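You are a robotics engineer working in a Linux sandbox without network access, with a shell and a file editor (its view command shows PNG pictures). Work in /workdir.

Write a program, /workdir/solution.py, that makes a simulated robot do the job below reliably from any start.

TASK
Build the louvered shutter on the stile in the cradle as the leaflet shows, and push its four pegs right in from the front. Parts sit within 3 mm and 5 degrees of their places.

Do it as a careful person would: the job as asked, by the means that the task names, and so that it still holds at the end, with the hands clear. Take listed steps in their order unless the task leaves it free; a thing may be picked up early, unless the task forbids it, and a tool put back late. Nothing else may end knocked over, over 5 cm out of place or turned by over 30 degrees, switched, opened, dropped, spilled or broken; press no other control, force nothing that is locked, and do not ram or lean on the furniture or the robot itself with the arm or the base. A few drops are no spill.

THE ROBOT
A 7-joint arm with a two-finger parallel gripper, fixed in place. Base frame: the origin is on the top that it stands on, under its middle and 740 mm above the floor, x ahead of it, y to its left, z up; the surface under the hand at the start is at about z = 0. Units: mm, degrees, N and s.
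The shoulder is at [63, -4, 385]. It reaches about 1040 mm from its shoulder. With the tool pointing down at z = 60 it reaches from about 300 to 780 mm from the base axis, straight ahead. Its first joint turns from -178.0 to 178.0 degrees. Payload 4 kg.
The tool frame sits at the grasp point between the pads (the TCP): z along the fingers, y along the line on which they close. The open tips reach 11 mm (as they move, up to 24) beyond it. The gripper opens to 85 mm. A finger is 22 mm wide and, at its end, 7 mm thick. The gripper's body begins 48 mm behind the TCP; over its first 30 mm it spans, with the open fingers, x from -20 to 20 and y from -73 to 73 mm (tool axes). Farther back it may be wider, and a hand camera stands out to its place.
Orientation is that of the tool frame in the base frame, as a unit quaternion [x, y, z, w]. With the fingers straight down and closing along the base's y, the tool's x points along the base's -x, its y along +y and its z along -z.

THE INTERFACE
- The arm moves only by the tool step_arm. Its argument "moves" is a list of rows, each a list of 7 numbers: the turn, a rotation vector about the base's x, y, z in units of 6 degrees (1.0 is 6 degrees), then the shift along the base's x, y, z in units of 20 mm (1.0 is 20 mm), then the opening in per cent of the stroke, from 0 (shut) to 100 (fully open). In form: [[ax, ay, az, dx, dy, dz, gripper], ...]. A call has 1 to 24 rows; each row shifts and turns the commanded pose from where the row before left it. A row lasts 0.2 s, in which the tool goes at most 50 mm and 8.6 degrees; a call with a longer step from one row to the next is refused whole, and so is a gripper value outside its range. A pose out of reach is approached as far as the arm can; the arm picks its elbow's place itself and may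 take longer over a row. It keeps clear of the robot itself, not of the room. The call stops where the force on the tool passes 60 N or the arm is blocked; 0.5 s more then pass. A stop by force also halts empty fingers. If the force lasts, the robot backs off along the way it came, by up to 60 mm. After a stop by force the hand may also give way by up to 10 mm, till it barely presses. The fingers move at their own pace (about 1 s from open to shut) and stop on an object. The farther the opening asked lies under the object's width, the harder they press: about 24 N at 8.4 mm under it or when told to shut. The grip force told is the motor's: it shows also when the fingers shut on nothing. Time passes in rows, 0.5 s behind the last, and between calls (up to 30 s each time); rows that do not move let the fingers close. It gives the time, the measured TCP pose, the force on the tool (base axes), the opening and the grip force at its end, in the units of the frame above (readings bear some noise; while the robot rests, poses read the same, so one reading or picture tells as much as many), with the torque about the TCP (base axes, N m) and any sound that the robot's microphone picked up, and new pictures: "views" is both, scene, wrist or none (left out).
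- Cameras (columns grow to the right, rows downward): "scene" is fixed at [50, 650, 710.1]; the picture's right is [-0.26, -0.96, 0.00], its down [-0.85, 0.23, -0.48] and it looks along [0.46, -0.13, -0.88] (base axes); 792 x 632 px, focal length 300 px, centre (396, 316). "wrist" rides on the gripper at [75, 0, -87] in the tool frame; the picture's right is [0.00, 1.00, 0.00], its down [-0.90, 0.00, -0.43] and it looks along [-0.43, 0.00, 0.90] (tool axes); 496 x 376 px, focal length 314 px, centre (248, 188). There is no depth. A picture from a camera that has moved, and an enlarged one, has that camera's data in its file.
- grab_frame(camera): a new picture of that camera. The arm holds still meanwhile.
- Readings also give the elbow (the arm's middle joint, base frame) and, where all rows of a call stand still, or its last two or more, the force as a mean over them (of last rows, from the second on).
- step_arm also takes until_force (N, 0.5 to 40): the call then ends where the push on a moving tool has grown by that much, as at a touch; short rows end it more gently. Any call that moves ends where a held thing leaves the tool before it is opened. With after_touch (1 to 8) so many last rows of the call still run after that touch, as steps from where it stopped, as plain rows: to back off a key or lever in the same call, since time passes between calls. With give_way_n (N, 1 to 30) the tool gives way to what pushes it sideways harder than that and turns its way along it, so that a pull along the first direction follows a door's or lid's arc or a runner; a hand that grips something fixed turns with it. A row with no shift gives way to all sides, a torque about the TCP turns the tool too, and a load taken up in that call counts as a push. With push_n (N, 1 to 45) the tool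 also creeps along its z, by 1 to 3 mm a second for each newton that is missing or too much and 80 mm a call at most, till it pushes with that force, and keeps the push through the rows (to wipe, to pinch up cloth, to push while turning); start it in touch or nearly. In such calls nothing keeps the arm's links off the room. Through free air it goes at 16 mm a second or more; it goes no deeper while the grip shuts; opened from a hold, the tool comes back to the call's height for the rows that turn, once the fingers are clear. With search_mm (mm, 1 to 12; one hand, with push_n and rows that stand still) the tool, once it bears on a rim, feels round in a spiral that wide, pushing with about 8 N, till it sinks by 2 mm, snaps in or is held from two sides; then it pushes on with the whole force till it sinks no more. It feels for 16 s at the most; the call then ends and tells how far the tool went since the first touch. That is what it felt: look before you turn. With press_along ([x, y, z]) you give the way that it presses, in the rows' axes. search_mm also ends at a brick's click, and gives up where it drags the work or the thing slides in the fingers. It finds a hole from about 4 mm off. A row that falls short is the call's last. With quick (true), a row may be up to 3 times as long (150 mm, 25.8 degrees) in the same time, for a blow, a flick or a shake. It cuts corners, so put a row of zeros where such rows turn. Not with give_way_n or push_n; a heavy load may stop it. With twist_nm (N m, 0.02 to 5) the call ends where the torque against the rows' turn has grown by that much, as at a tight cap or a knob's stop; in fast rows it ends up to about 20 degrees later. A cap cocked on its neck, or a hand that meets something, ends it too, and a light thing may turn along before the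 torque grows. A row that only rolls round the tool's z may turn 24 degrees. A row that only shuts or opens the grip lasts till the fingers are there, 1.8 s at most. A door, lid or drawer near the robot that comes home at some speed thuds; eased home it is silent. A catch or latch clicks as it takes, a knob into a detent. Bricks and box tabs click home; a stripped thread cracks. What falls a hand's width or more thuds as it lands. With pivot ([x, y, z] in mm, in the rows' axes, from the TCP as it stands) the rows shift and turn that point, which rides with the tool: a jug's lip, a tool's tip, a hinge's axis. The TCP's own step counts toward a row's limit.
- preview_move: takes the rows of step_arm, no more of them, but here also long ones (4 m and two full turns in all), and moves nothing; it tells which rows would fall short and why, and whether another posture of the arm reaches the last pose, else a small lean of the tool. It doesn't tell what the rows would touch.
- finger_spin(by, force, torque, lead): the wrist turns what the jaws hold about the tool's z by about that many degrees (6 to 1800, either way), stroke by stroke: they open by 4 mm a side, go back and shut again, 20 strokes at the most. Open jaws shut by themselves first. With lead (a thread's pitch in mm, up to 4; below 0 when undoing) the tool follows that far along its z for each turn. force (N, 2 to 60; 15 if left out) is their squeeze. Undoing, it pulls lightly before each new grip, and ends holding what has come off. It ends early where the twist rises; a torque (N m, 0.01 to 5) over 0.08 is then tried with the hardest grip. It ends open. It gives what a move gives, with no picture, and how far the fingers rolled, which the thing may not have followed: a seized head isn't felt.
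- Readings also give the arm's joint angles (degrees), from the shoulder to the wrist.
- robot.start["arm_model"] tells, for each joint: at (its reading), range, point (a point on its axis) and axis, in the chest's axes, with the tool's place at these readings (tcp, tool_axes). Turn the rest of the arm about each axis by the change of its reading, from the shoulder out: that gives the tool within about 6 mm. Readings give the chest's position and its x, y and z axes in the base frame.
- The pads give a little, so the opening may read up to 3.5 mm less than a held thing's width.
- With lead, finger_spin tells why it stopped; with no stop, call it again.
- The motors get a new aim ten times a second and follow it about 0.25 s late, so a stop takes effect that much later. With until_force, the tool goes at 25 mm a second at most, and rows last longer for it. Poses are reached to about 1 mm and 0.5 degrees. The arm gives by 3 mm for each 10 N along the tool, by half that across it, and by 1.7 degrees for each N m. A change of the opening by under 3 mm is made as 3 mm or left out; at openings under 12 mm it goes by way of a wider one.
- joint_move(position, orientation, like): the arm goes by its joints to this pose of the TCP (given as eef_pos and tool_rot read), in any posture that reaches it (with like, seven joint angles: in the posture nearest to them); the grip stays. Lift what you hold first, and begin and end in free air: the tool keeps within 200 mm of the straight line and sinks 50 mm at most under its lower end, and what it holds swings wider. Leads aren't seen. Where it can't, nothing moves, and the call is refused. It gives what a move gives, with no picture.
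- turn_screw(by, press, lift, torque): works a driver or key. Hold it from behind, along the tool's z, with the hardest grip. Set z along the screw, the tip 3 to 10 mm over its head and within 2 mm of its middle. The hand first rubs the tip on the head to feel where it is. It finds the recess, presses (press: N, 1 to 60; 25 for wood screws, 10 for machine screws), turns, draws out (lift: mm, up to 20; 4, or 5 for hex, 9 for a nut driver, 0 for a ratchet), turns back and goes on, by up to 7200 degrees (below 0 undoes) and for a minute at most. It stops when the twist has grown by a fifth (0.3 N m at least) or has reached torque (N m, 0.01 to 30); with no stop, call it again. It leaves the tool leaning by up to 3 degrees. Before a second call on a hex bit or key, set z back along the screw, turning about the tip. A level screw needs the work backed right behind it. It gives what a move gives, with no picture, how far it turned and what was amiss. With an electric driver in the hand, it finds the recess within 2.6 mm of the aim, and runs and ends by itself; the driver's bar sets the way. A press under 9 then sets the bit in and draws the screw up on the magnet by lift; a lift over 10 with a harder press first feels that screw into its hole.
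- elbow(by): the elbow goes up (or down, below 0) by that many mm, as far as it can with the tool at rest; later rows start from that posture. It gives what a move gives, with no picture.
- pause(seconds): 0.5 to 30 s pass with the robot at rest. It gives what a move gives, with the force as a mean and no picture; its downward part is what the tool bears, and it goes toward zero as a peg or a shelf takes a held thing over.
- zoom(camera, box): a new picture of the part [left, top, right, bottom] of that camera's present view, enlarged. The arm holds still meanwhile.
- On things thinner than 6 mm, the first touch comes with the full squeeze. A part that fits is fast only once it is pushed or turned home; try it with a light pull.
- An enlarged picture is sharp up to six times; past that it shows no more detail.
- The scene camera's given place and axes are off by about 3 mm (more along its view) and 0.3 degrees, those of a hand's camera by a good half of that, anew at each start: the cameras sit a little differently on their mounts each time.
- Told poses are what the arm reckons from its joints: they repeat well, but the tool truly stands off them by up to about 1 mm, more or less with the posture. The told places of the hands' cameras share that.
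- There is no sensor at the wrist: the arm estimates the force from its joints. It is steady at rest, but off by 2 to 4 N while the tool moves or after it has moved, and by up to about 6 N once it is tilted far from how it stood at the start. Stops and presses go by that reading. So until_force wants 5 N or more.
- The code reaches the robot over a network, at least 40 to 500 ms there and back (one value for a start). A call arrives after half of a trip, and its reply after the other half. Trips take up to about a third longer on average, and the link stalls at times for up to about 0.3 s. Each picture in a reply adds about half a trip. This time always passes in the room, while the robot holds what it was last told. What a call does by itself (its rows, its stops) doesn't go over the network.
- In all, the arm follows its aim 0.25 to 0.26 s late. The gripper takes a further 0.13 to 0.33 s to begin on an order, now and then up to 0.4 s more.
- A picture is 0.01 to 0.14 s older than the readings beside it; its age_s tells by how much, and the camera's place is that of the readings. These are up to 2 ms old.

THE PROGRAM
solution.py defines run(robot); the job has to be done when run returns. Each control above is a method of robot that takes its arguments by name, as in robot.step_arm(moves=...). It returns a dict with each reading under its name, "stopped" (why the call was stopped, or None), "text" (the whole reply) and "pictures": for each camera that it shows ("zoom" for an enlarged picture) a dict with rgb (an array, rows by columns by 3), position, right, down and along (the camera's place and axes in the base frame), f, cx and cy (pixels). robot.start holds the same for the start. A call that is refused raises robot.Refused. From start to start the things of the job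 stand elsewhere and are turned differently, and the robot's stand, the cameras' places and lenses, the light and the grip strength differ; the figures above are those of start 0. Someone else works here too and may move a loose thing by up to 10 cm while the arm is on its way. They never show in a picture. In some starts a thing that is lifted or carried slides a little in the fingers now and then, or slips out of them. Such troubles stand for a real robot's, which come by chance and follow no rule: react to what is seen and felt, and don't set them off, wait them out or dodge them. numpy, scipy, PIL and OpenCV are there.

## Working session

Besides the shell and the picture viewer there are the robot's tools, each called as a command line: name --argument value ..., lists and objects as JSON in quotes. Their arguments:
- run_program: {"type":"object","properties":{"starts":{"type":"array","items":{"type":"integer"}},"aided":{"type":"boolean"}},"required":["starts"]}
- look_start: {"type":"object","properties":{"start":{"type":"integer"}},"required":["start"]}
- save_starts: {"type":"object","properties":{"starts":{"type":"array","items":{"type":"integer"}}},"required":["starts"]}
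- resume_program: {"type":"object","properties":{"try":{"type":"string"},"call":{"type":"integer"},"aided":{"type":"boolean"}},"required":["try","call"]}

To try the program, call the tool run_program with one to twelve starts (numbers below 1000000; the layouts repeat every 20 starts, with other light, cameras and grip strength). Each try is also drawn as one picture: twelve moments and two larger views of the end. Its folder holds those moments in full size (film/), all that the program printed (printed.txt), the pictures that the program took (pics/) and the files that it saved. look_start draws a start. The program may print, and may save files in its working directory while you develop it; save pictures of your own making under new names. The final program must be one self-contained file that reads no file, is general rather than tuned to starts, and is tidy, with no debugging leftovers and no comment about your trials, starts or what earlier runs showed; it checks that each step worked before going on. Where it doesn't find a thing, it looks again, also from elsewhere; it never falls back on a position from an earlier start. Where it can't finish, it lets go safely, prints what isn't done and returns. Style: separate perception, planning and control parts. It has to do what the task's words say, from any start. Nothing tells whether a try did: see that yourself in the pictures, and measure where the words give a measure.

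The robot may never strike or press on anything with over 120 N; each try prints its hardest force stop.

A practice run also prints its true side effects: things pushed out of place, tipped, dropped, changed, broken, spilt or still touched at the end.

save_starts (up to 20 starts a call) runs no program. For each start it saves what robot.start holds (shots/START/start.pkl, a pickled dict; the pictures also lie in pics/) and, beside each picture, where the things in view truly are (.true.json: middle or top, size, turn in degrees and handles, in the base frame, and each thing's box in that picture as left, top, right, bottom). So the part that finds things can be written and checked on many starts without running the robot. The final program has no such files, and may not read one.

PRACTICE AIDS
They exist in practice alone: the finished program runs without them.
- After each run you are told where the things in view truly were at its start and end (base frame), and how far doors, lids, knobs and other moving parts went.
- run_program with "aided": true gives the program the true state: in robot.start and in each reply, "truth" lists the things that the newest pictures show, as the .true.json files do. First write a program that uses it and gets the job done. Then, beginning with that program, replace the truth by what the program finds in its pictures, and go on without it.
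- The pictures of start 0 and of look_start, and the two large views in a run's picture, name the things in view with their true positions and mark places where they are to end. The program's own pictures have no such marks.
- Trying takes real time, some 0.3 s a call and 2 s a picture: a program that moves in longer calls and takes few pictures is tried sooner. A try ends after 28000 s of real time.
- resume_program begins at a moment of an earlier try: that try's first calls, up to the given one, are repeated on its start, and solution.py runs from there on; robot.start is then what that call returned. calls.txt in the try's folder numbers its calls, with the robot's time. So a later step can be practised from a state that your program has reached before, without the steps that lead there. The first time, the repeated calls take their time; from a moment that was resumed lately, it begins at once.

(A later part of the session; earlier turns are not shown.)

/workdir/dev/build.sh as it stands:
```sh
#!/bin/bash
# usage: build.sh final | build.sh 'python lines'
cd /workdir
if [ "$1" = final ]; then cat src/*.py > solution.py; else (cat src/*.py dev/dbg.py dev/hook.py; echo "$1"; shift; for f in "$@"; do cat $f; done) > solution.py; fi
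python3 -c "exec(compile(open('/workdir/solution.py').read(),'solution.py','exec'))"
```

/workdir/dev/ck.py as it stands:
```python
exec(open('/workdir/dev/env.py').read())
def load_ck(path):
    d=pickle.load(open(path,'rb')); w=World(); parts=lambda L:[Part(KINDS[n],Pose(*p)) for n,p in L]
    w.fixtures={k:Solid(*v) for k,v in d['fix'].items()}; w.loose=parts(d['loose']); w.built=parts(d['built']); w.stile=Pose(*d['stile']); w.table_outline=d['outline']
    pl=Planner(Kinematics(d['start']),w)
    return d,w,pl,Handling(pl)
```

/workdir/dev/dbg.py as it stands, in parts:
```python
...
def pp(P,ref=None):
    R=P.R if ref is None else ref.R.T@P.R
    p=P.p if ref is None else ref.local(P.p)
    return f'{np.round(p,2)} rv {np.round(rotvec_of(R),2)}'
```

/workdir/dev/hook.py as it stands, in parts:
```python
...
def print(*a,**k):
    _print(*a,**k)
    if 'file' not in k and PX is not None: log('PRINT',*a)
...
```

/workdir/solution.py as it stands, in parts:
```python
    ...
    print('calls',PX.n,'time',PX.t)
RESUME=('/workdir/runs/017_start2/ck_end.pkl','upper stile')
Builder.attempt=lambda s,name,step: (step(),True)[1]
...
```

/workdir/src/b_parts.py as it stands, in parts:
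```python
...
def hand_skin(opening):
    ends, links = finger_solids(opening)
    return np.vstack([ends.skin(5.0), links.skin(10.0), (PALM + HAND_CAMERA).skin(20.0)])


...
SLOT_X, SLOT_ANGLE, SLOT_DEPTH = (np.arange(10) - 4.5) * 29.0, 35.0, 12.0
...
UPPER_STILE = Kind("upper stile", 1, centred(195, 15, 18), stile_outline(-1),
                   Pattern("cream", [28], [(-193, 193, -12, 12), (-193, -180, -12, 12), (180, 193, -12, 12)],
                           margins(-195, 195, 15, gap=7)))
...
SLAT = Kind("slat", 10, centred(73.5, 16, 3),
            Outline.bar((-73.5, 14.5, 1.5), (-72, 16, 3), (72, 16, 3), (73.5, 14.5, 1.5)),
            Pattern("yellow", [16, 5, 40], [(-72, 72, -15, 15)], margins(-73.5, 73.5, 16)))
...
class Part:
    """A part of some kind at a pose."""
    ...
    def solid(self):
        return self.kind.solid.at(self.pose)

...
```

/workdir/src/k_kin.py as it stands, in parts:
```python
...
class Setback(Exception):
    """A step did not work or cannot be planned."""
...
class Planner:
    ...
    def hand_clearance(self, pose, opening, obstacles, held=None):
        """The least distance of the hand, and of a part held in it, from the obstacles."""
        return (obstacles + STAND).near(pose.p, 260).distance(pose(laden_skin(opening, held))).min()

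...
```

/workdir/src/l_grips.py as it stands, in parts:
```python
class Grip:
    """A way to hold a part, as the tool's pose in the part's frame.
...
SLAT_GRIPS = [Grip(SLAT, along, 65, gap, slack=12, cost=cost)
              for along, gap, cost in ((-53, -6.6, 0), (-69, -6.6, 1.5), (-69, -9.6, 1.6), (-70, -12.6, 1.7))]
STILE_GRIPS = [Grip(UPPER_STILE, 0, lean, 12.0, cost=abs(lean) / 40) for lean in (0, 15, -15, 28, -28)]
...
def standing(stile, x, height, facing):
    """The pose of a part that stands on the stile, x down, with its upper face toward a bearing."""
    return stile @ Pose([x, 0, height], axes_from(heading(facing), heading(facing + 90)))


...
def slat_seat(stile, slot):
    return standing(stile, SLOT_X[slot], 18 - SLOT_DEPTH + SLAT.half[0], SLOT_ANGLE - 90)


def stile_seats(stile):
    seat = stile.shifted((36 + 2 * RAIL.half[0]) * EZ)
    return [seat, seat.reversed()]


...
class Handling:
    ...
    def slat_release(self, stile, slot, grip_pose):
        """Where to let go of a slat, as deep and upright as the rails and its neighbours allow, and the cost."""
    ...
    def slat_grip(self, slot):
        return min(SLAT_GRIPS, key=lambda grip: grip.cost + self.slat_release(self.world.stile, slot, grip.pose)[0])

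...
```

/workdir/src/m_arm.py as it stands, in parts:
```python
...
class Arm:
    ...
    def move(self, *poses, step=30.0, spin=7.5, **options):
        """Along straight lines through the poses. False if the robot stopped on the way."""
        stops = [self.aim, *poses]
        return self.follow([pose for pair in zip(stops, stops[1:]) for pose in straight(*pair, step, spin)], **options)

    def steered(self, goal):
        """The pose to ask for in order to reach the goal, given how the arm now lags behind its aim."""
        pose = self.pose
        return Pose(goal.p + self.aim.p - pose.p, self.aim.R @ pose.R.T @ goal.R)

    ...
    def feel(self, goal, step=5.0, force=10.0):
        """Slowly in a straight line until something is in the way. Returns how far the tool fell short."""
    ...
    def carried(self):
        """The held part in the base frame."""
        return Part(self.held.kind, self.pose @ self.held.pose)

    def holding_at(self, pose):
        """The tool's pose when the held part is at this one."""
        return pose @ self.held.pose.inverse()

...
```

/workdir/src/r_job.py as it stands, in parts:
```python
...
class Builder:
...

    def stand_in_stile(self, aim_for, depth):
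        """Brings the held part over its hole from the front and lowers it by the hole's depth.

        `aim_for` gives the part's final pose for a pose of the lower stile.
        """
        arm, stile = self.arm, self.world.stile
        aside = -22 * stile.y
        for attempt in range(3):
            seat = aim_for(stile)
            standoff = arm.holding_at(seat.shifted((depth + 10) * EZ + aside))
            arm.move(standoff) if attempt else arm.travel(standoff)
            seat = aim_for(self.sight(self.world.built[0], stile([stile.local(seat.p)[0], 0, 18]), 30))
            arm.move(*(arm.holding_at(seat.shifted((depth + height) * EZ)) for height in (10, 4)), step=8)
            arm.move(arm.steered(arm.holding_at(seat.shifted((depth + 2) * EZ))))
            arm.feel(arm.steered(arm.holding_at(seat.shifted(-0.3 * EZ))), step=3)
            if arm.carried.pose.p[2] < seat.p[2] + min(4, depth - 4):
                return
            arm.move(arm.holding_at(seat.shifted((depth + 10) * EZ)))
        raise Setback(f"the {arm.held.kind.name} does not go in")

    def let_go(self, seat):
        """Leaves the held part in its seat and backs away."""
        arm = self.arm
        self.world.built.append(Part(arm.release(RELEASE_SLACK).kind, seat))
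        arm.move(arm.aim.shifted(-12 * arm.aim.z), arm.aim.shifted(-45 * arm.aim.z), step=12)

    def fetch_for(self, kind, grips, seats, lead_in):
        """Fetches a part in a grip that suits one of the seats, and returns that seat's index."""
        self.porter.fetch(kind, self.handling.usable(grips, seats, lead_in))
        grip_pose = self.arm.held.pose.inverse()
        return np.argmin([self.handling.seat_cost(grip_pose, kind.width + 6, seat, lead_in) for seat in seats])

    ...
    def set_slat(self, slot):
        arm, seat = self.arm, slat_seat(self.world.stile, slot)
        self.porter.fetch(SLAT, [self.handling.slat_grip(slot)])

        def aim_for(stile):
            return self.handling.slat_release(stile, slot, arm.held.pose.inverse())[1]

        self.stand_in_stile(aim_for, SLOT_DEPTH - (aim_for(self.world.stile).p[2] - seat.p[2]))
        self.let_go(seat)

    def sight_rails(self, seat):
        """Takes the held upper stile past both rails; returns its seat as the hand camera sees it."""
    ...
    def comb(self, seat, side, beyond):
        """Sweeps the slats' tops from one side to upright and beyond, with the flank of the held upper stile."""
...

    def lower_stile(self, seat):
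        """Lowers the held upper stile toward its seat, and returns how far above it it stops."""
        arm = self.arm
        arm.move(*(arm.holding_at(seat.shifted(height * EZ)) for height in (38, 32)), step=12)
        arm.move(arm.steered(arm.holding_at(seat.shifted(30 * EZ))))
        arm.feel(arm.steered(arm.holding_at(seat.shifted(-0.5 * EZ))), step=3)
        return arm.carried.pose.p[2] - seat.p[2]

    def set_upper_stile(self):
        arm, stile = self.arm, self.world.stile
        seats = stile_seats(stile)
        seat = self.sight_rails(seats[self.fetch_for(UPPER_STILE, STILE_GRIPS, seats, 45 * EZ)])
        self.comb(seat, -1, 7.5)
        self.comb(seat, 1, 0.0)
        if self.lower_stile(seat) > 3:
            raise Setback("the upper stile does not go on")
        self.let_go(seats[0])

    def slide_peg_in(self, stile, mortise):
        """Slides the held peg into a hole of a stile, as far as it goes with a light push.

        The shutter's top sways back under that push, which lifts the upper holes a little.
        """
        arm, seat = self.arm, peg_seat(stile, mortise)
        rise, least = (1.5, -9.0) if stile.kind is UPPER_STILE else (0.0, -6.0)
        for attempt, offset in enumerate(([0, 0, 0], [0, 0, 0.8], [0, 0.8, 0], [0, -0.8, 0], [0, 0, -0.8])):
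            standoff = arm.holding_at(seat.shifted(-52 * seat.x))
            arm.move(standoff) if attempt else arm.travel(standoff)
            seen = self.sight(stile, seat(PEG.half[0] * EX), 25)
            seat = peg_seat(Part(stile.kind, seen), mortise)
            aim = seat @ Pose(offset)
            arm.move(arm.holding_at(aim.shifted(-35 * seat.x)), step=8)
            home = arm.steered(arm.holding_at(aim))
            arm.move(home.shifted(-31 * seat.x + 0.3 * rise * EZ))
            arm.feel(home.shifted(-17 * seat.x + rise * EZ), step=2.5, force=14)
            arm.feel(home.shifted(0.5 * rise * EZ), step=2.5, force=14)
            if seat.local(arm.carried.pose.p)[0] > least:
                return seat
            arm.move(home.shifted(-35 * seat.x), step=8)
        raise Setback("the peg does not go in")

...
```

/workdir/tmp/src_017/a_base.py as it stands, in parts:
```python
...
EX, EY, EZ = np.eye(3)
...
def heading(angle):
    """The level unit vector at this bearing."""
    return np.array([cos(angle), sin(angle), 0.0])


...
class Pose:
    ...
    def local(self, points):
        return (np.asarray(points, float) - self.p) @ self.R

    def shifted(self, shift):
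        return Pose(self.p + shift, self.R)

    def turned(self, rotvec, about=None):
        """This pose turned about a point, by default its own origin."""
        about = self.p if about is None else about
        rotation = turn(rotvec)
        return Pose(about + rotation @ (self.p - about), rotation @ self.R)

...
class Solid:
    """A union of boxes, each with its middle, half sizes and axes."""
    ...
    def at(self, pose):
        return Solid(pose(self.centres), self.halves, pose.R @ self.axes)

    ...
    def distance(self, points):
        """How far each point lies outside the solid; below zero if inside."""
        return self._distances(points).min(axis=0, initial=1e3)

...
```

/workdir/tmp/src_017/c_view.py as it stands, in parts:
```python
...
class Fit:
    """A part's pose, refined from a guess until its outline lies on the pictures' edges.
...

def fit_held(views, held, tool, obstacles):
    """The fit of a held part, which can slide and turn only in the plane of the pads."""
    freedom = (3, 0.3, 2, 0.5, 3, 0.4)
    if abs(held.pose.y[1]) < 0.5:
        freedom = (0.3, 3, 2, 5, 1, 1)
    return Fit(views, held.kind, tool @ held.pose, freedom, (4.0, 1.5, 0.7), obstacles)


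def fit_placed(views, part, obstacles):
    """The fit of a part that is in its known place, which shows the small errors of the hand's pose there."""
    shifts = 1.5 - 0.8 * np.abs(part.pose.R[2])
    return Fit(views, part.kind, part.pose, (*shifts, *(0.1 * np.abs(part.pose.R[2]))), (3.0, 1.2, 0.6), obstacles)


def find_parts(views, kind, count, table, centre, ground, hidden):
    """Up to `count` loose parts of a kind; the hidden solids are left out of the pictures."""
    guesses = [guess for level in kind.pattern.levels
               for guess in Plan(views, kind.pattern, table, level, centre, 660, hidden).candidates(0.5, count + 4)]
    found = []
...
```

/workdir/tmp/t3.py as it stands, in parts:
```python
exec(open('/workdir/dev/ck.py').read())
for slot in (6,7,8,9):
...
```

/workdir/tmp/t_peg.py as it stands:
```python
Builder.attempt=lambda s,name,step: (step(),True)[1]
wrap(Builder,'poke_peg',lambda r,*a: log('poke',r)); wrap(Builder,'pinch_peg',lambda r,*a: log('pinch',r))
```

View /workdir/tmp/m.png

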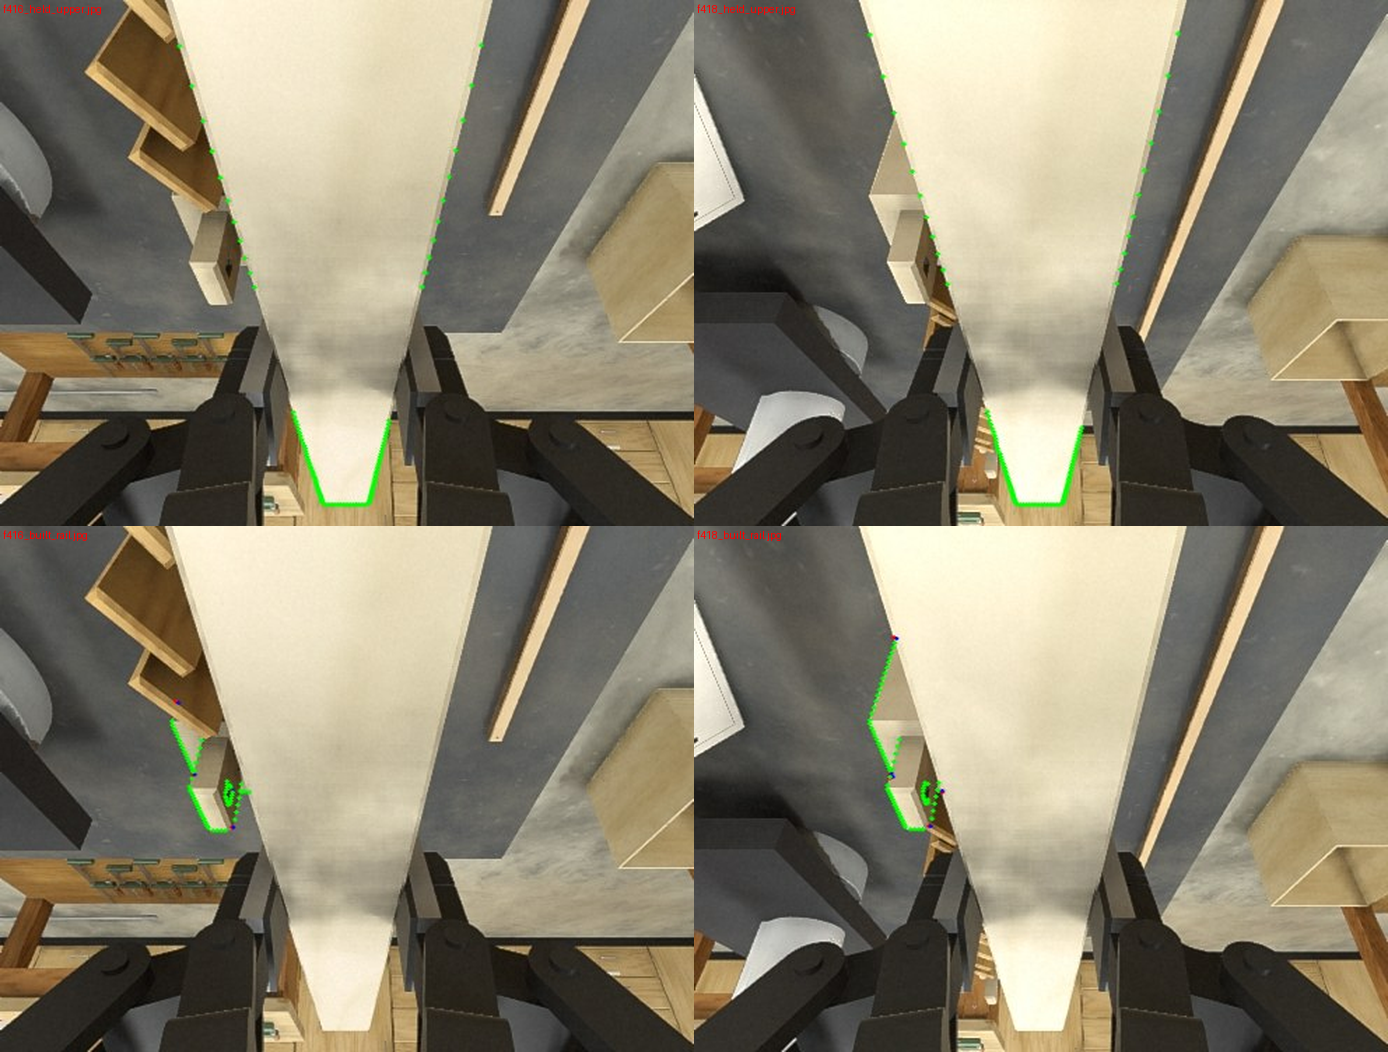

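```bash
cd /workdir/runs/017_start2 && sed -n '/===== slat 9/,$p' log.txt | grep -v 'travel\|STOP' | cut -c1-150 | head -24; sed -n '/===== slat 9/,$p' log.txt | grep -v 'travel\|STOP' | cut -c1-150 | tail -28; for s in 0 3; do echo; sed -n '/===== slat 9/,$p' ../017_start$s/log.txt | grep  'feel\|====' | cut -c1-150 | head -10; done
```

```text
[259 522] ===== slat 9
[261 525] fit lying slat [ 0.21 -0.49  0.  ] rv [ 0.    0.   -0.05] sup 0.95 n 100
[262 528] feel 0.1 err [-0.  -0.2  0.2] F [-0.4 -1.3 -1.4]
[263 530] opening 0 -> 32.0 grip 43.0
[267 537] fit held slat [-2.22 -0.52  3.11] rv [0.24 2.01 0.39] sup 0.59 n 23
[267 537] fit built upper stile [ 0.    0.7  -0.29] rv [ 0.    0.   -0.02] sup 0.96 n 26
[268 540] feel 3.2 err [ 0.6 -1.   3.5] F [-0.3 -2.3  7. ]
[269 542] opening 42.0 -> 42.4 grip 0.2
[274 552] fit lying slat [ 2.52 -0.1   0.  ] rv [ 0.    0.   -0.39] sup 1.00 n 123
[275 555] feel -0.6 err [ 0.3 -0.  -0.9] F [ 1.5 -0.9  0.3]
[276 557] opening 0 -> 32.0 grip 43.2
[280 565] fit held slat [0.6  0.17 0.75] rv [ 0.06 -0.07  0.37] sup 1.00 n 70
[280 565] fit built lower stile [ 0.86 -0.63  0.43] rv [ 0.    0.   -0.03] sup 0.97 n 90
[284 572] feel 5.9 err [0.8 1.4 5.5] F [0.3 2.  8.8]
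[287 574] fit held slat [-0.41 -0.23  0.75] rv [ 0.08 -0.38 -0.14] sup 1.00 n 68
[287 574] fit built lower stile [ 0.69 -0.77  0.34] rv [-0.   -0.    0.04] sup 0.95 n 90
[291 581] feel 6.8 err [0.3 1.4 7.1] F [-0.9  1.3  0.8]
[294 583] fit held slat [ 0.24  0.47 -0.25] rv [-0.16  0.01  0.09] sup 1.00 n 68
[294 583] fit built lower stile [ 0.93 -0.46  0.29] rv [-0.   -0.    0.07] sup 0.96 n 90
[298 589] feel 6.1 err [0.7 0.9 6.4] F [-0.6  1.4  0.4]
[299 590] PRINT slat 9: the slat does not go in
[307 604] SOUND heard: thud
[324 646] fit lying slat [ 0.5  -0.82  0.07] rv [-0.01  0.    0.04] sup 1.00 n 123
[325 650] feel -0.1 err [ 0.1 -0.3 -0. ] F [-0.5  0.5 -0.8]
[339 675] opening 0 -> 32.0 grip 43.0
[341 678] PRINT slat 9: the slat slipped out of the fingers
[354 706] fit lying slat [ 4.61  0.5  -1.42] rv [-0.   -1.73  0.32] sup 0.67 n 83
[356 711] feel -0.4 err [-0.4 -0.2 -0.5] F [-0.7  3.8  1.6]
[357 712] opening 0 -> 32.5 grip 42.3
[361 720] fit held slat [-1.84 -1.28  2.54] rv [-1.68  3.94 -0.84] sup 0.94 n 66
[361 720] fit built lower stile [ 0.73 -0.78  0.27] rv [-0.   -0.    0.05] sup 0.94 n 92
[366 728] feel 11.3 err [ 3.8  2.8 18.8] F [ 0.7  0.5 -0.5]
[369 730] fit held slat [-1.46  0.32  0.99] rv [-1.34 -0.05  0.12] sup 1.00 n 69
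[369 730] fit built lower stile [ 0.68 -0.7   0.4 ] rv [ 0.   -0.    0.04] sup 0.98 n 83
[372 735] feel 0.5 err [2.3 1.5 0.2] F [0.3 1.  2.3]
[373 736] opening 37.5 -> 37.6 grip 0.0
[374 738] ===== slat 10
[376 742] fit lying slat [ 1.06 -0.39  0.  ] rv [ 0.    0.   -0.04] sup 1.00 n 123
[377 745] feel -0.1 err [ 1.7  1.2 -0.8] F [ 0.2 -0.6 -0.6]
[378 747] opening 0 -> 32.0 grip 42.9
[383 757] fit held slat [ 0.06 -1.14  0.52] rv [ 0.01 -0.67  0.05] sup 1.00 n 55
[383 757] fit built upper stile [-0.    0.95 -0.48] rv [0.   0.   0.03] sup 1.00 n 32
[384 760] feel 0.8 err [ 2.3  0.5 -0. ] F [ 0.9 -0.9  1.3]
[385 761] opening 42.0 -> 41.6 grip 0.0
[390 771] fit lying slat [-0.56  1.73  0.  ] rv [ 0.    0.   -0.05] sup 0.98 n 121
[391 774] feel 0.7 err [ 1.8  0.8 -0.5] F [ 2.3 -2.5  0.3]
[392 775] opening 0 -> 32.5 grip 42.8
[396 784] fit held slat [ 5.18 -0.1   0.68] rv [-0.12 -0.12  0.  ] sup 1.00 n 72
[396 784] fit built lower stile [ 0.25 -0.75  0.42] rv [ 0.   -0.    0.02] sup 0.82 n 32
[399 789] feel 2.6 err [0.9 0.7 2.6] F [0.3 1.9 3.3]
[400 791] opening 37.5 -> 37.6 grip 0.0
[405 797] PRINT calls 405 time 797.2

[266 578] ===== slat 9
[270 588] feel -0.1 err [ 0.4  0.9 -0.4] F [ 0.  -1.8  1.3]
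[275 598] feel 0.2 err [-0.2  0.3 -0.4] F [-0.5  0.4  2. ]
[282 612] feel 0.1 err [-0.3  0.4 -1.2] F [-1.4 -1.1  0.9]
[290 627] feel 0.5 err [-0.4  0.6 -0.6] F [-0.8  0.2  2.9]
[292 631] ===== slat 10
[295 638] feel -0.7 err [ 0.6  0.6 -1. ] F [-2.1 -1.1  2.2]
[301 649] feel 1.0 err [-0.4  0.4  0.2] F [1.  0.3 4. ]
[307 659] feel -0.5 err [ 0.   0.3 -1. ] F [-1.7  0.2 -0.5]
[315 674] feel -0.6 err [ 0.2  0.5 -0.8] F [-0.1 -1.3  1.2]

[312 690] ===== slat 9
[316 699] feel 0.5 err [ 0.8  0.  -0.1] F [-0.2 -2.3  0.9]
[322 710] feel 0.6 err [0.6 0.1 0.3] F [-0.6 -2.2  2.3]
[329 725] feel -0.2 err [ 0.4  0.7 -0.2] F [-2.4 -3.1  1. ]
[337 740] feel 0.2 err [-0.3  0.4 -0.3] F [-0.8 -2.   2.4]
[339 743] ===== slat 10
[342 751] feel 0.3 err [-0.7  0.7 -0.1] F [-2.3 -2.3  1.9]
[348 761] feel 0.9 err [0.2 0.  0.4] F [-1.8 -1.4  4.1]
[355 776] feel -0.1 err [-0.3  0.2 -0.8] F [-2.5 -3.4  0.5]
[386 850] feel 0.4 err [ 0.1  0.2 -0.2] F [-2.9 -1.1  2.1]
```

```bash
cd /workdir && cat > tmp/e.py <<'EOF'
exec(open('/workdir/dev/ck.py').read())
d,w,pl,h=load_ck('runs/017_start2/ck_end.pkl')
st=w.stile; rails=sum([p.solid for p in w.built[:3]],Solid())
G=[(a,l,g) for a,l,g in ((-53,65,-6.6),(-61,65,-6.6),(-69,65,-6.6),(-69,65,-9.6),(-70,65,-12.6),(-69,75,-6.6),(-69,75,-10))]
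for slot in (0,1,2,7,8,9):
  for facing in (SLOT_ANGLE-90,SLOT_ANGLE+90):
    seat=standing(st,SLOT_X[slot],18-SLOT_DEPTH+SLAT.half[0],facing)
    nb=sum([SLAT.solid.at(slat_seat(st,i)) for i in range(slot)],Solid())
    row=[]
    for a,l,g in G:
        gr=Grip(SLAT,a,l,g,slack=12); o=[]
        for short in (0,3):
            T=seat.shifted(short*EZ)@gr.pose
            o.append('%4.1f/%4.1f'%(min(9.9,pl.hand_clearance(T,37,rails)),min(9.9,pl.hand_clearance(T,37,nb))))
        row.append(' '.join(o))
    print(slot,int(facing),' | '.join(row))
w.built=w.built[:3]
for slot in range(10):
    g=h.slat_grip(slot); c,p=h.slat_release(st,slot,g.pose); s=slat_seat(st,slot)
    print(slot,SLAT_GRIPS.index(g),round(c,2),pp(p,s)); w.built.append(Part(SLAT,s))
EOF
python3 tmp/e.py
```

```text
0 -55 -7.3/ 9.9 -7.3/ 9.9 | -6.3/ 9.9 -4.8/ 9.9 | -1.5/ 9.9  0.9/ 9.9 | -2.1/ 9.9 -0.7/ 9.9 | -2.9/ 9.9 -2.2/ 9.9 | -1.9/ 9.9 -0.0/ 9.9 | -3.0/ 9.9 -0.8/ 9.9
0 125 -10.9/ 9.9 -10.2/ 9.9 | -9.1/ 9.9 -8.4/ 9.9 | -7.6/ 9.9 -4.6/ 9.9 | -6.2/ 9.9 -4.6/ 9.9 | -4.1/ 9.9 -3.6/ 9.9 | -6.5/ 9.9 -3.6/ 9.9 | -6.5/ 9.9 -3.5/ 9.9
1 -55  9.9/ 4.3  9.9/ 4.3 |  9.9/ 4.3  9.9/ 4.3 |  9.9/ 4.3  9.9/ 4.3 |  9.9/ 1.3  9.9/ 1.3 |  9.9/-1.7  9.9/-1.7 |  9.9/ 4.2  9.9/ 4.2 |  9.9/ 0.8  9.9/ 0.8
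1 125 -3.9/-2.9 -3.1/-2.9 | -1.6/-2.9 -1.6/-2.9 |  1.2/-2.9  4.2/-2.9 |  1.5/-1.6  4.3/ 0.1 |  4.3/ 1.1  6.4/ 2.6 |  6.2/-1.8  8.9/-0.9 |  8.4/ 0.8  9.9/ 1.6
2 -55  9.9/ 4.3  9.9/ 4.3 |  9.9/ 4.3  9.9/ 4.3 |  9.9/ 4.3  9.9/ 4.3 |  9.9/ 1.3  9.9/ 1.3 |  9.9/-1.7  9.9/-1.7 |  9.9/ 4.2  9.9/ 4.2 |  9.9/ 0.8  9.9/ 0.8
2 125  9.9/-2.9  9.9/-2.9 |  9.9/-2.9  9.9/-2.9 |  9.9/-2.9  9.9/-2.9 |  9.9/-1.6  9.9/ 0.1 |  9.9/ 1.1  9.9/ 2.6 |  9.9/-1.8  9.9/-0.9 |  9.9/ 0.8  9.9/ 1.6
7 -55  9.9/ 4.3  9.9/ 4.3 |  9.9/ 4.3  9.9/ 4.3 |  9.9/ 4.3  9.9/ 4.3 |  9.9/ 1.3  9.9/ 1.3 |  9.9/-1.7  9.9/-1.7 |  9.9/ 4.2  9.9/ 4.2 |  9.9/ 0.8  9.9/ 0.8
7 125  9.9/-2.9  9.9/-2.9 |  9.9/-2.9  9.9/-2.9 |  9.9/-2.9  9.9/-2.9 |  9.9/-1.6  9.9/ 0.1 |  9.9/ 1.1  9.9/ 2.6 |  9.9/-1.8  9.9/-0.9 |  9.9/ 0.8  9.9/ 1.6
8 -55 -3.9/ 4.3 -3.1/ 4.3 | -1.6/ 4.3 -1.6/ 4.3 |  1.2/ 4.3  4.2/ 4.3 |  1.5/ 1.3  4.3/ 1.3 |  4.3/-1.7  6.4/-1.7 |  6.2/ 4.2  8.9/ 4.2 |  8.4/ 0.8  9.9/ 0.8
8 125  9.9/-2.9  9.9/-2.9 |  9.9/-2.9  9.9/-2.9 |  9.9/-2.9  9.9/-2.9 |  9.9/-1.6  9.9/ 0.1 |  9.9/ 1.1  9.9/ 2.6 |  9.9/-1.8  9.9/-0.9 |  9.9/ 0.8  9.9/ 1.6
9 -55 -10.9/ 4.3 -10.2/ 4.3 | -9.1/ 4.3 -8.4/ 4.3 | -7.6/ 4.3 -4.6/ 4.3 | -6.2/ 1.3 -4.6/ 1.3 | -4.1/-1.7 -3.6/-1.7 | -6.5/ 4.2 -3.6/ 4.2 | -6.5/ 0.8 -3.5/ 0.8
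9 125 -7.3/-2.9 -7.3/-2.9 | -6.3/-2.9 -4.8/-2.9 | -1.5/-2.9  0.9/-2.9 | -2.1/-1.6 -0.7/ 0.1 | -2.9/ 1.1 -2.2/ 2.6 | -1.9/-1.8 -0.0/-0.9 | -3.0/ 0.8 -0.8/ 1.6
0 1 2.25 [-4.93  3.03  0.  ] rv [-0.   0.  -2.5]
1 0 0.0 [0. 0. 0.] rv [0. 0. 0.]
2 0 0.0 [0. 0. 0.] rv [0. 0. 0.]
3 0 0.0 [0. 0. 0.] rv [0. 0. 0.]
4 0 0.0 [0. 0. 0.] rv [0. 0. 0.]
5 0 0.0 [0. 0. 0.] rv [0. 0. 0.]
6 0 0.0 [0. 0. 0.] rv [0. 0. 0.]
7 0 0.0 [0. 0. 0.] rv [0. 0. 0.]
8 1 0.9 [-3.  0.  0.] rv [0. 0. 0.]
9 3 8.92 [-4.93 -3.03  0.  ] rv [-0.  -0.   2.5]
```

```bash
cd /workdir && cat > tmp/e.py <<'EOF'
exec(open('/workdir/dev/ck.py').read())
d,w,pl,h=load_ck('runs/017_start2/ck_end.pkl')
st=w.stile; rails=sum([p.solid for p in w.built[:3]],Solid())
G=[(a,l,g) for a,l,g in ((-69,65,-6.6),(-69,65,-9.6),(-70,65,-12.6),(-72,65,-9.6),(-72,65,-12.6),(-72,65,-15),(-70,72,-10),(-70,72,-13))]
for slot in (0,9):
  seat=slat_seat(st,slot); foot=seat((SLAT.half[0]-9)*EX)
  nb=sum([SLAT.solid.at(slat_seat(st,i).shifted(-5*seat.z)) for i in range(slot)],Solid())
  for a,l,g in G:
    gr=Grip(SLAT,a,l,g,slack=12); row=[]
    for short,tw,tn in ((3,2.5,0),(5,2.5,0),(7,0,0),(7,2.5,0),(7,4,0),(5,2.5,2),(5,2.5,-2),(7,4,2),(7,4,-2)):
        pose=seat.shifted(short*EZ).turned((tw if slot else -tw)*seat.z,foot).turned(tn*seat.y,foot)
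        T=pose@gr.pose; P=T(hand_skin(37)); D=rails.distance(P)
        row.append('%4.1f/%4.1f'%(D.min(),min(9.9,pl.hand_clearance(T,37,nb))))
        if (short,tw,tn)==(5,2.5,0): worst=(hand_skin(37)[D.argmin()].round(),st.local(P[D.argmin()]).round()+[0,0,36])
    print(slot,(a,l,g),' '.join(row),*worst)
print(seat.local(seat.turned(2*seat.y,foot)(-73*EX)))
EOF
python3 tmp/e.py
```

```text
0 (-69, 65, -6.6)  2.7/ 9.9  4.4/ 9.9  2.3/ 9.9  5.9/ 9.9  8.1/ 9.9  6.0/ 9.9  2.6/ 9.9  9.9/ 9.9  4.1/ 9.9 [-2. 26. 23.] [-148.  -10.  182.]
0 (-69, 65, -9.6)  1.9/ 9.9  3.2/ 9.9 -0.5/ 9.9  4.4/ 9.9  5.6/ 9.9  4.9/ 9.9  0.2/ 9.9  8.7/ 9.9  2.4/ 9.9 [ 2. 26. 23.] [-147.  -11.  180.]
0 (-70, 65, -12.6)  1.3/ 9.9  1.7/ 9.9 -2.2/ 9.9  1.7/ 9.9  3.5/ 9.9  4.6/ 9.9 -2.3/ 9.9  7.3/ 9.9  0.7/ 9.9 [-8. 32. 18.] [-158.   -7.  190.]
0 (-72, 65, -9.6)  4.0/ 9.9  4.4/ 9.9 -0.5/ 9.9  4.5/ 9.9  5.7/ 9.9  7.2/ 9.9  0.0/ 9.9 10.2/ 9.9  2.5/ 9.9 [-11.  26.  23.] [-154.   -1.  189.]
0 (-72, 65, -12.6)  1.7/ 9.9  1.7/ 9.9 -2.2/ 9.9  1.6/ 9.9  3.7/ 9.9  5.5/ 9.9 -2.3/ 9.9  7.4/ 9.9  0.8/ 9.9 [-8. 32. 18.] [-157.   -7.  192.]
0 (-72, 65, -15) -0.3/ 9.9 -0.4/ 9.9 -3.6/ 9.9 -0.4/ 9.9  2.3/ 9.9  4.1/ 9.9 -3.7/ 9.9  5.4/ 9.9 -0.6/ 9.9 [-8. 32. 18.] [-159.   -5.  192.]
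0 (-70, 72, -10)  2.2/ 9.9  3.8/ 9.9 -0.8/ 9.9  3.8/ 9.9  4.9/ 9.9  5.1/ 9.9 -0.5/ 9.9  8.9/ 9.9  1.9/ 9.9 [-8. 32. 18.] [-156.   -8.  189.]
0 (-70, 72, -13)  1.0/ 9.9  0.9/ 9.9 -2.5/ 9.9  0.9/ 9.9  3.0/ 9.9  4.5/ 9.9 -2.9/ 9.9  6.4/ 9.9  0.2/ 9.9 [-8. 32. 18.] [-158.   -6.  189.]
9 (-69, 65, -6.6) -3.8/ 9.3 -3.7/ 9.3 -4.0/ 9.3 -2.6/ 9.3 -1.9/ 9.3 -4.5/ 9.9 -1.0/ 4.6 -3.6/ 9.9  0.8/ 4.6 [  7. -32.  -2.] [162.   0. 201.]
9 (-69, 65, -9.6) -2.0/ 6.3 -2.0/ 6.3 -3.4/ 6.3 -1.9/ 6.3 -1.1/ 6.3 -3.8/ 9.9  0.7/ 1.6 -2.5/ 9.9  3.3/ 1.6 [  7. -32.  -2.] [160.   2. 201.]
9 (-70, 65, -12.6) -0.7/ 3.3 -0.2/ 3.3 -1.7/ 3.3 -0.1/ 3.3  1.3/ 3.3 -3.2/ 7.9  2.5/-1.4 -1.4/ 8.0  5.7/-1.4 [  7. -32.  -2.] [158.   5. 202.]
9 (-72, 65, -9.6) -1.9/ 6.3 -1.3/ 6.3 -3.4/ 6.3 -0.7/ 6.3  1.1/ 6.3 -3.8/ 9.9  1.8/ 1.5 -1.8/ 9.9  3.6/ 1.5 [  7. -32.  -2.] [160.   2. 204.]
9 (-72, 65, -12.6) -0.2/ 3.3 -0.1/ 3.3 -1.7/ 3.3  0.7/ 3.3  1.7/ 3.3 -2.0/ 8.0  3.0/-1.5 -0.1/ 8.0  6.0/-1.5 [  7. -32.  -2.] [158.   5. 204.]
9 (-72, 65, -15)  1.3/ 0.9  2.0/ 0.9 -0.3/ 1.1  2.3/ 0.9  3.4/ 0.9 -1.7/ 5.6  4.2/-2.1  0.7/ 5.6  7.9/-2.1 [ 11. -26.  23.] [148.  10. 179.]
9 (-70, 72, -10) -1.9/ 5.8 -0.5/ 5.8 -2.2/ 5.8  0.2/ 5.8  1.0/ 5.8 -2.7/ 9.9  0.6/ 1.2 -1.1/ 9.9  4.4/ 1.2 [  7. -32.  -2.] [158.   4. 203.]
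9 (-70, 72, -13) -0.3/ 2.8  0.1/ 2.8 -0.5/ 2.8  2.1/ 2.8  3.3/ 2.8 -1.8/ 7.4  2.3/-1.8  0.2/ 7.4  5.8/-1.8 [ 11. -26.  23.] [150.   7. 178.]
[-72.92  -0.     4.8 ]
```

```bash
cd /workdir && python3 - <<'EOF'
p='src/r_job.py'; s=open(p).read()
a=s.index('    def set_upper_stile(self):'); b=s.index('    def slide_peg_in(')
s=s[:a]+'''    def fit_stile_on(self, seat):
        """Feels along for the tenons, then across for the slats. True if the held upper stile goes home."""
        arm, stile = self.arm, self.world.stile
        for shift in (0, 3, -3, 6, -6, 9, -9):
            left = self.lower_stile(seat.shifted(shift * stile.x), 32)
            if left < 20:
                arm.held.pose = arm.held.pose.shifted(-shift * stile.x @ arm.pose.R)
                break
        for shift in (1.5, -1.5):
            if 4.5 < left < 20:
                left = self.lower_stile(seat.shifted(shift * stile.R @ heading(SLOT_ANGLE + 90)), 16)
        if left > 4.5:
            arm.move(arm.holding_at(seat.shifted(40 * EZ)), step=6)
        return left <= 4.5

    def set_upper_stile(self):
        seats = stile_seats(self.world.stile)
        seat = seats[self.fetch_for(UPPER_STILE, STILE_GRIPS, seats, 45 * EZ)]
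        for side in (-1, 1, -1, 1):
            seen = self.sight_rails(seat)
            self.comb(seen, side, 7.5)
            self.comb(seen, -side, 0.0)
            if self.fit_stile_on(seen):
                return self.let_go(seats[0])
        raise Setback("the upper stile does not go on")

'''+s[b:]
a=s.index('    def lower_stile(self, seat):'); b=s.index('    def fit_stile_on(')
s=s[:a]+'''    def lower_stile(self, seat, height):
        """Lowers the held upper stile from a height toward its seat; returns how far above that it stops."""
        arm = self.arm
        above = arm.holding_at(seat.shifted(height * EZ))
        arm.move(arm.aim.shifted(max(0, above.p[2] - arm.aim.p[2]) * EZ), above.shifted(2 * EZ), step=12)
        arm.move(arm.steered(above))
        arm.feel(arm.steered(arm.holding_at(seat.shifted(-2 * EZ))), step=3)
        return arm.carried.pose.p[2] - seat.p[2]

'''+s[b:]
s=s.replace('''    def stand_in_stile(self, aim_for, depth):''','''    def stand_in_stile(self, aim_for, depth, shove=0.0):''')
s=s.replace('''        `aim_for` gives the part's final pose for a pose of the lower stile.
''','''        `aim_for` gives the part's final pose for a pose of the lower stile. With a `shove`, the
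        part first goes that much too far, which makes the slat behind it lean out of the way.
''')
s=s.replace('''            arm.move(*(arm.holding_at(seat.shifted((depth + height) * EZ)) for height in (10, 4)), step=8)
''','''            above = arm.holding_at(seat.shifted((depth + 10) * EZ))
            arm.move(above, above.shifted(-shove * seat.z), above, above.shifted(-6 * EZ), step=8)
''')
s=s.replace('''        self.stand_in_stile(aim_for, SLOT_DEPTH - (aim_for(self.world.stile).p[2] - seat.p[2]))
''','''        depth = SLOT_DEPTH - (aim_for(self.world.stile).p[2] - seat.p[2])
        self.stand_in_stile(aim_for, depth, 17.0 if slot and arm.grip is not SLAT_GRIPS[0] else 0.0)
''')
open(p,'w').write(s)
p='src/c_view.py'; s=open(p).read()
a=s.index('def fit_held('); b=s.index('def fit_placed(')
s=s[:a]+'''def fit_held(views, held, tool, obstacles):
    """The fit of a held part, which can slide and turn only in the plane of the pads.

    The long stile shows too little of its ends to tell a slide along it.
    """
    freedom = (0.2 if held.kind is UPPER_STILE else 3, 0.3, 2, 0.5, 3, 0.4)
    if abs(held.pose.y[1]) < 0.5:
        freedom = (0.3, 3, 2, 5, 1, 1)
    fits = []
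    for swing in (0, 4, -4, 8, -8, 13, -13, 19, -19):
        guess = tool @ held.pose.turned(swing * EY, 8 * EZ)
        fits.append(Fit(views, held.kind, guess, freedom, (4.0, 1.5, 0.7), obstacles))
        if fits[-1].support > 0.8:
            break
    return max(fits, key=lambda fit: fit.support)


'''+s[b:]
open(p,'w').write(s)
EOF
dev/build.sh "RESUME=('/workdir/runs/017_start2/ck_end.pkl','upper stile')" tmp/t_peg.py
```

```text
(no output)
```

resume_program --try "017_start2" --call 401

```text
start 2: the program ran to its end; ended at 980 s after 97 calls; force stops 0; side effects: none; picture: runs/023_start2/film.png
truly, at the start (base frame, mm): upper shutter stile middle [245.0, -168.0, 18.0], turned -174.0 degrees; tenoned shutter rail middle [474.0, 578.0, 15.0], turned 86.0 degrees; tenoned shutter rail middle [436.0, 670.0, 15.0], turned 91.0 degrees; louver slat middle [400.0, -74.0, 12.0], turned 100.0 degrees; louver slat middle [470.0, -7.0, 15.0], turned 89.0 degrees; louver slat middle [489.0, 86.0, 15.0], turned 91.0 degrees; louver slat middle [470.0, 144.0, 15.0], turned 89.0 degrees; louver slat middle [478.0, 201.0, 15.0], turned 90.0 degrees; louver slat middle [478.0, 262.0, 15.0], turned 96.0 degrees; louver slat middle [483.0, 328.0, 15.0], turned 89.0 degrees; louver slat middle [475.0, 384.0, 15.0], turned 87.0 degrees; louver slat middle [484.0, 446.0, 15.0], turned 88.0 degrees; louver slat middle [475.0, 514.0, 15.0], turned 88.0 degrees; square walnut peg middle [270.0, 517.0, 8.0], turned 134.0 degrees; square walnut peg middle [357.0, 519.0, 8.0], turned 71.0 degrees; square walnut peg middle [234.0, 576.0, 8.0], turned 66.0 degrees
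truly, at the end (base frame, mm): upper shutter stile middle [315.0, 260.0, 196.0], turned -90.0 degrees; tenoned shutter rail middle [315.0, 432.0, 116.0], turned 90.0 degrees; tenoned shutter rail middle [315.0, 88.0, 116.0], turned 90.0 degrees; louver slat middle [315.0, 361.0, 116.0], turned 125.0 degrees; louver slat middle [315.0, 216.0, 116.0], turned -55.0 degrees; louver slat middle [315.0, 246.0, 116.0], turned -55.0 degrees; louver slat middle [315.0, 304.0, 116.0], turned -55.0 degrees; louver slat middle [315.0, 188.0, 116.0], turned -55.0 degrees; louver slat middle [315.0, 333.0, 116.0], turned -55.0 degrees; louver slat middle [315.0, 274.0, 116.0], turned -55.0 degrees; louver slat middle [315.0, 391.0, 116.0], turned -55.0 degrees; square walnut peg middle [476.0, 341.0, 8.0], turned -117.0 degrees; square walnut peg middle [325.0, 88.0, 37.0], turned 90.0 degrees; square walnut peg middle [191.0, 616.0, 8.0], turned -32.0 degrees; square walnut peg middle [325.0, 432.0, 37.0], turned 90.0 degrees; lower shutter stile middle [315.0, 260.0, 36.0], turned 90.0 degrees
Traceback (most recent call last):
  File "solution.py", line 1852, in run
    if not builder.attempt(name,step): print('FAILED at',name); break
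           ~~~~~~~~~~~~~~~^^^^^^^^^^^
  File "solution.py", line 1859, in <lambda>
    Builder.attempt=lambda s,name,step: (step(),True)[1]
                                         ~~~~^^
  File "solution.py", line 1714, in set_peg
    seat = self.slide_peg_in(stile, mortise)
  File "solution.py", line 1674, in slide_peg_in
    arm.move(standoff) if attempt else arm.travel(standoff)
                                       ~~~~~~~~~~^^^^^^^^^^
  File "solution.py", line 1805, in g
    r=f(*a,**k); after(r,*a,**k); return r
  File "solution.py", line 1319, in travel
    arrived = (top is start or self.move(top, step=45)) and all(self._swing(*station) for station in stations)
                                                            ~~~^^^^^^^^^^^^^^^^^^^^^^^^^^^^^^^^^^^^^^^^^^^^^^^
  File "solution.py", line 1319, in <genexpr>
    arrived = (top is start or self.move(top, step=45)) and all(self._swing(*station) for station in stations)
                                                                ~~~~~~~~~~~^^^^^^^^^^
  File "solution.py", line 1311, in _swing
    return self._note(reading, [self.aim, pose])
           ~~~~~~~~~~^^^^^^^^^^^^^^^^^^^^^^^^^^^
  File "solution.py", line 1282, in _note
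    raise Setback(f"the {name} slipped out of the fingers")
<run_path>.Setback: the peg slipped out of the fingers

calls 498 time 980.0
```

```bash
cd /workdir/runs/023_start2 && grep -v ' jm \|travel\|STOP' log.txt | cut -c1-150
```

```text
[401 793] ===== upper stile
[411 813] fit lying upper stile [1.29 1.04 0.  ] rv [ 0.    0.   -0.06] sup 0.94 n 411
[412 816] feel 0.5 err [-0.8 -0.2  0.2] F [0.4 1.2 0.2] T [0.02, -0.19, 0.19]
[413 818] opening 0 -> 30.0 grip 43.2
[416 823] fit held upper stile [-0.05 -0.33 -5.42] rv [ 0.08  1.13 -0.03] sup 1.00 n 121
[416 823] fit built rail [ 0.13 -0.09 -0.37] rv [-0.01  0.   -0.  ] sup 0.93 n 76
[418 826] fit held upper stile [-0.03  0.07  0.21] rv [ 0.08 -0.06  0.07] sup 1.00 n 120
[418 826] fit built rail [-0.36  0.46  0.63] rv [-0.01  0.    0.  ] sup 0.95 n 79
[427 849] feel 2.2 err [-1.6  0.1  2.1] F [-1.2  2.5  6. ] T [-0.42, -0.09, 0.25]
[428 851] opening 35.0 -> 34.8 grip 0.1
[429 853] ===== peg 1
[433 862] fit lying peg [ 0.78 -0.52  0.  ] rv [ 0.    0.   -0.65] sup 0.95 n 82
[434 865] feel 0.6 err [-0.3  0.7  0.8] F [ 0.5  0.2 -0.7] T [-0.05, -0.06, 0.07]
[435 867] opening 0 -> 15.9 grip 42.7
[442 876] fit held peg [-1.33 -0.21  0.48] rv [-0.05  0.09 -0.11] sup 0.95 n 36
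[442 876] fit built lower stile [ 0.44 -0.23  0.13] rv [-0.  0.  0.] sup 1.00 n 16
[445 881] feel -0.7 err [-0.1  0.5  0.1] F [ 1.6  1.  -0.5] T [-0.03, -0.08, 0.09]
[446 884] feel 0.9 err [0.8 0.  0.1] F [ 2.9  0.8 -0.4] T [-0.04, 0.07, 0.08]
[447 885] opening 21.0 -> 20.8 grip 0.1
[452 894] feel 3.4 err [3.3 0.4 0.2] F [ 4.4  1.6 -1.1] T [0.05, -0.04, -0.01]
[453 894] poke -1.5996983312386792
[453 894] ===== peg 2
[457 903] fit lying peg [ 0.79 -0.24  0.  ] rv [0.   0.   0.64] sup 0.97 n 87
[458 906] feel 0.3 err [-0.2  0.6  1. ] F [ 0.3 -0.1 -0.5] T [0.1, -0.1, 0.12]
[459 909] opening 0 -> 15.9 grip 42.4
[464 917] fit held peg [0.76 0.17 0.13] rv [-0.08 -0.38  0.21] sup 0.96 n 46
[465 921] feel 0.0 err [0.3 0.6 0. ] F [ 0.1 -1.4  0.3] T [0.03, 0.0, 0.14]
[466 922] opening 26.0 -> 25.6 grip 0.0
[471 930] fit lying peg [-0.37  0.47  0.  ] rv [ 0.    0.   -0.35] sup 0.91 n 78
[472 933] feel -0.0 err [-0.2 -0.1  0.4] F [-1.7  1.4  0.7] T [-0.01, -0.43, -0.08]
[473 935] opening 0 -> 15.9 grip 42.4
[478 945] fit held peg [-1.66 -0.25  0.76] rv [-0.06  0.07 -0.13] sup 0.95 n 36
[478 945] fit built lower stile [ 0.39 -0.47  0.18] rv [-0.   -0.   -0.01] sup 1.00 n 16
[481 950] feel 0.1 err [0.2 0.1 0.8] F [ 1.3  1.1 -0.8] T [-0.06, 0.01, 0.01]
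[482 952] feel 0.6 err [0.8 0.4 0.7] F [2.4 1.7 1.9] T [0.03, -0.06, 0.02]
[483 953] opening 21.0 -> 20.8 grip 0.1
[488 962] feel 3.2 err [3.1 1.1 0. ] F [ 6.5  1.5 -0.8] T [0.05, 0.2, -0.06]
[489 963] poke -1.7868841275523422
[489 963] ===== peg 3
[493 968] fit lying peg [-0.14 -0.13  0.  ] rv [ 0.    0.   -1.46] sup 0.97 n 85
[494 971] feel -0.5 err [-0.  -0.8 -0.1] F [-0.2  0.2 -0.1] T [0.01, -0.07, 0.19]
[495 973] opening 0 -> 15.9 grip 43.1
[498 980] PRINT Traceback (most recent call last):
  File "solution.py", line 1852, in run
    if not builder.attempt(name,step): print('FAILED at',name); break
           ~~~~~~~~~~~~~~~^^^^^^^^^^^
  File "solution.py", line 1859, in <lambda>
    Builder.attempt=lambda s,name,step: (step(),True)[1]
                                         ~~~~^^
  File "solution.py", line 1714, in set_peg
    seat = self.slide_peg_in(stile, mortise)
  File "solution.py", line 1674, in slide_peg_in
                                       ~~~~~~~~~~^^^^^^^^^^
  File "solution.py", line 1805, in g
    r=f(*a,**k); after(r,*a,**k); return r
    arrived = (top is start or self.move(top, step=45)) and all(self._swing(*station) for station in stations)
                                                            ~~~^^^^^^^^^^^^^^^^^^^^^^^^^^^^^^^^^^^^^^^^^^^^^^^
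  File "solution.py", line 1319, in <genexpr>
    arrived = (top is start or self.move(top, step=45)) and all(self._swing(*station) for station in stations)
                                                                ~~~~~~~~~~~^^^^^^^^^^
  File "solution.py", line 1311, in _swing
    return self._note(reading, [self.aim, pose])
           ~~~~~~~~~~^^^^^^^^^^^^^^^^^^^^^^^^^^^
  File "solution.py", line 1282, in _note
    raise Setback(f"the {name} slipped out of the fingers")
<run_path>.Setback: the peg slipped out of the fingers

[498 980] PRINT calls 498 time 980.0
```

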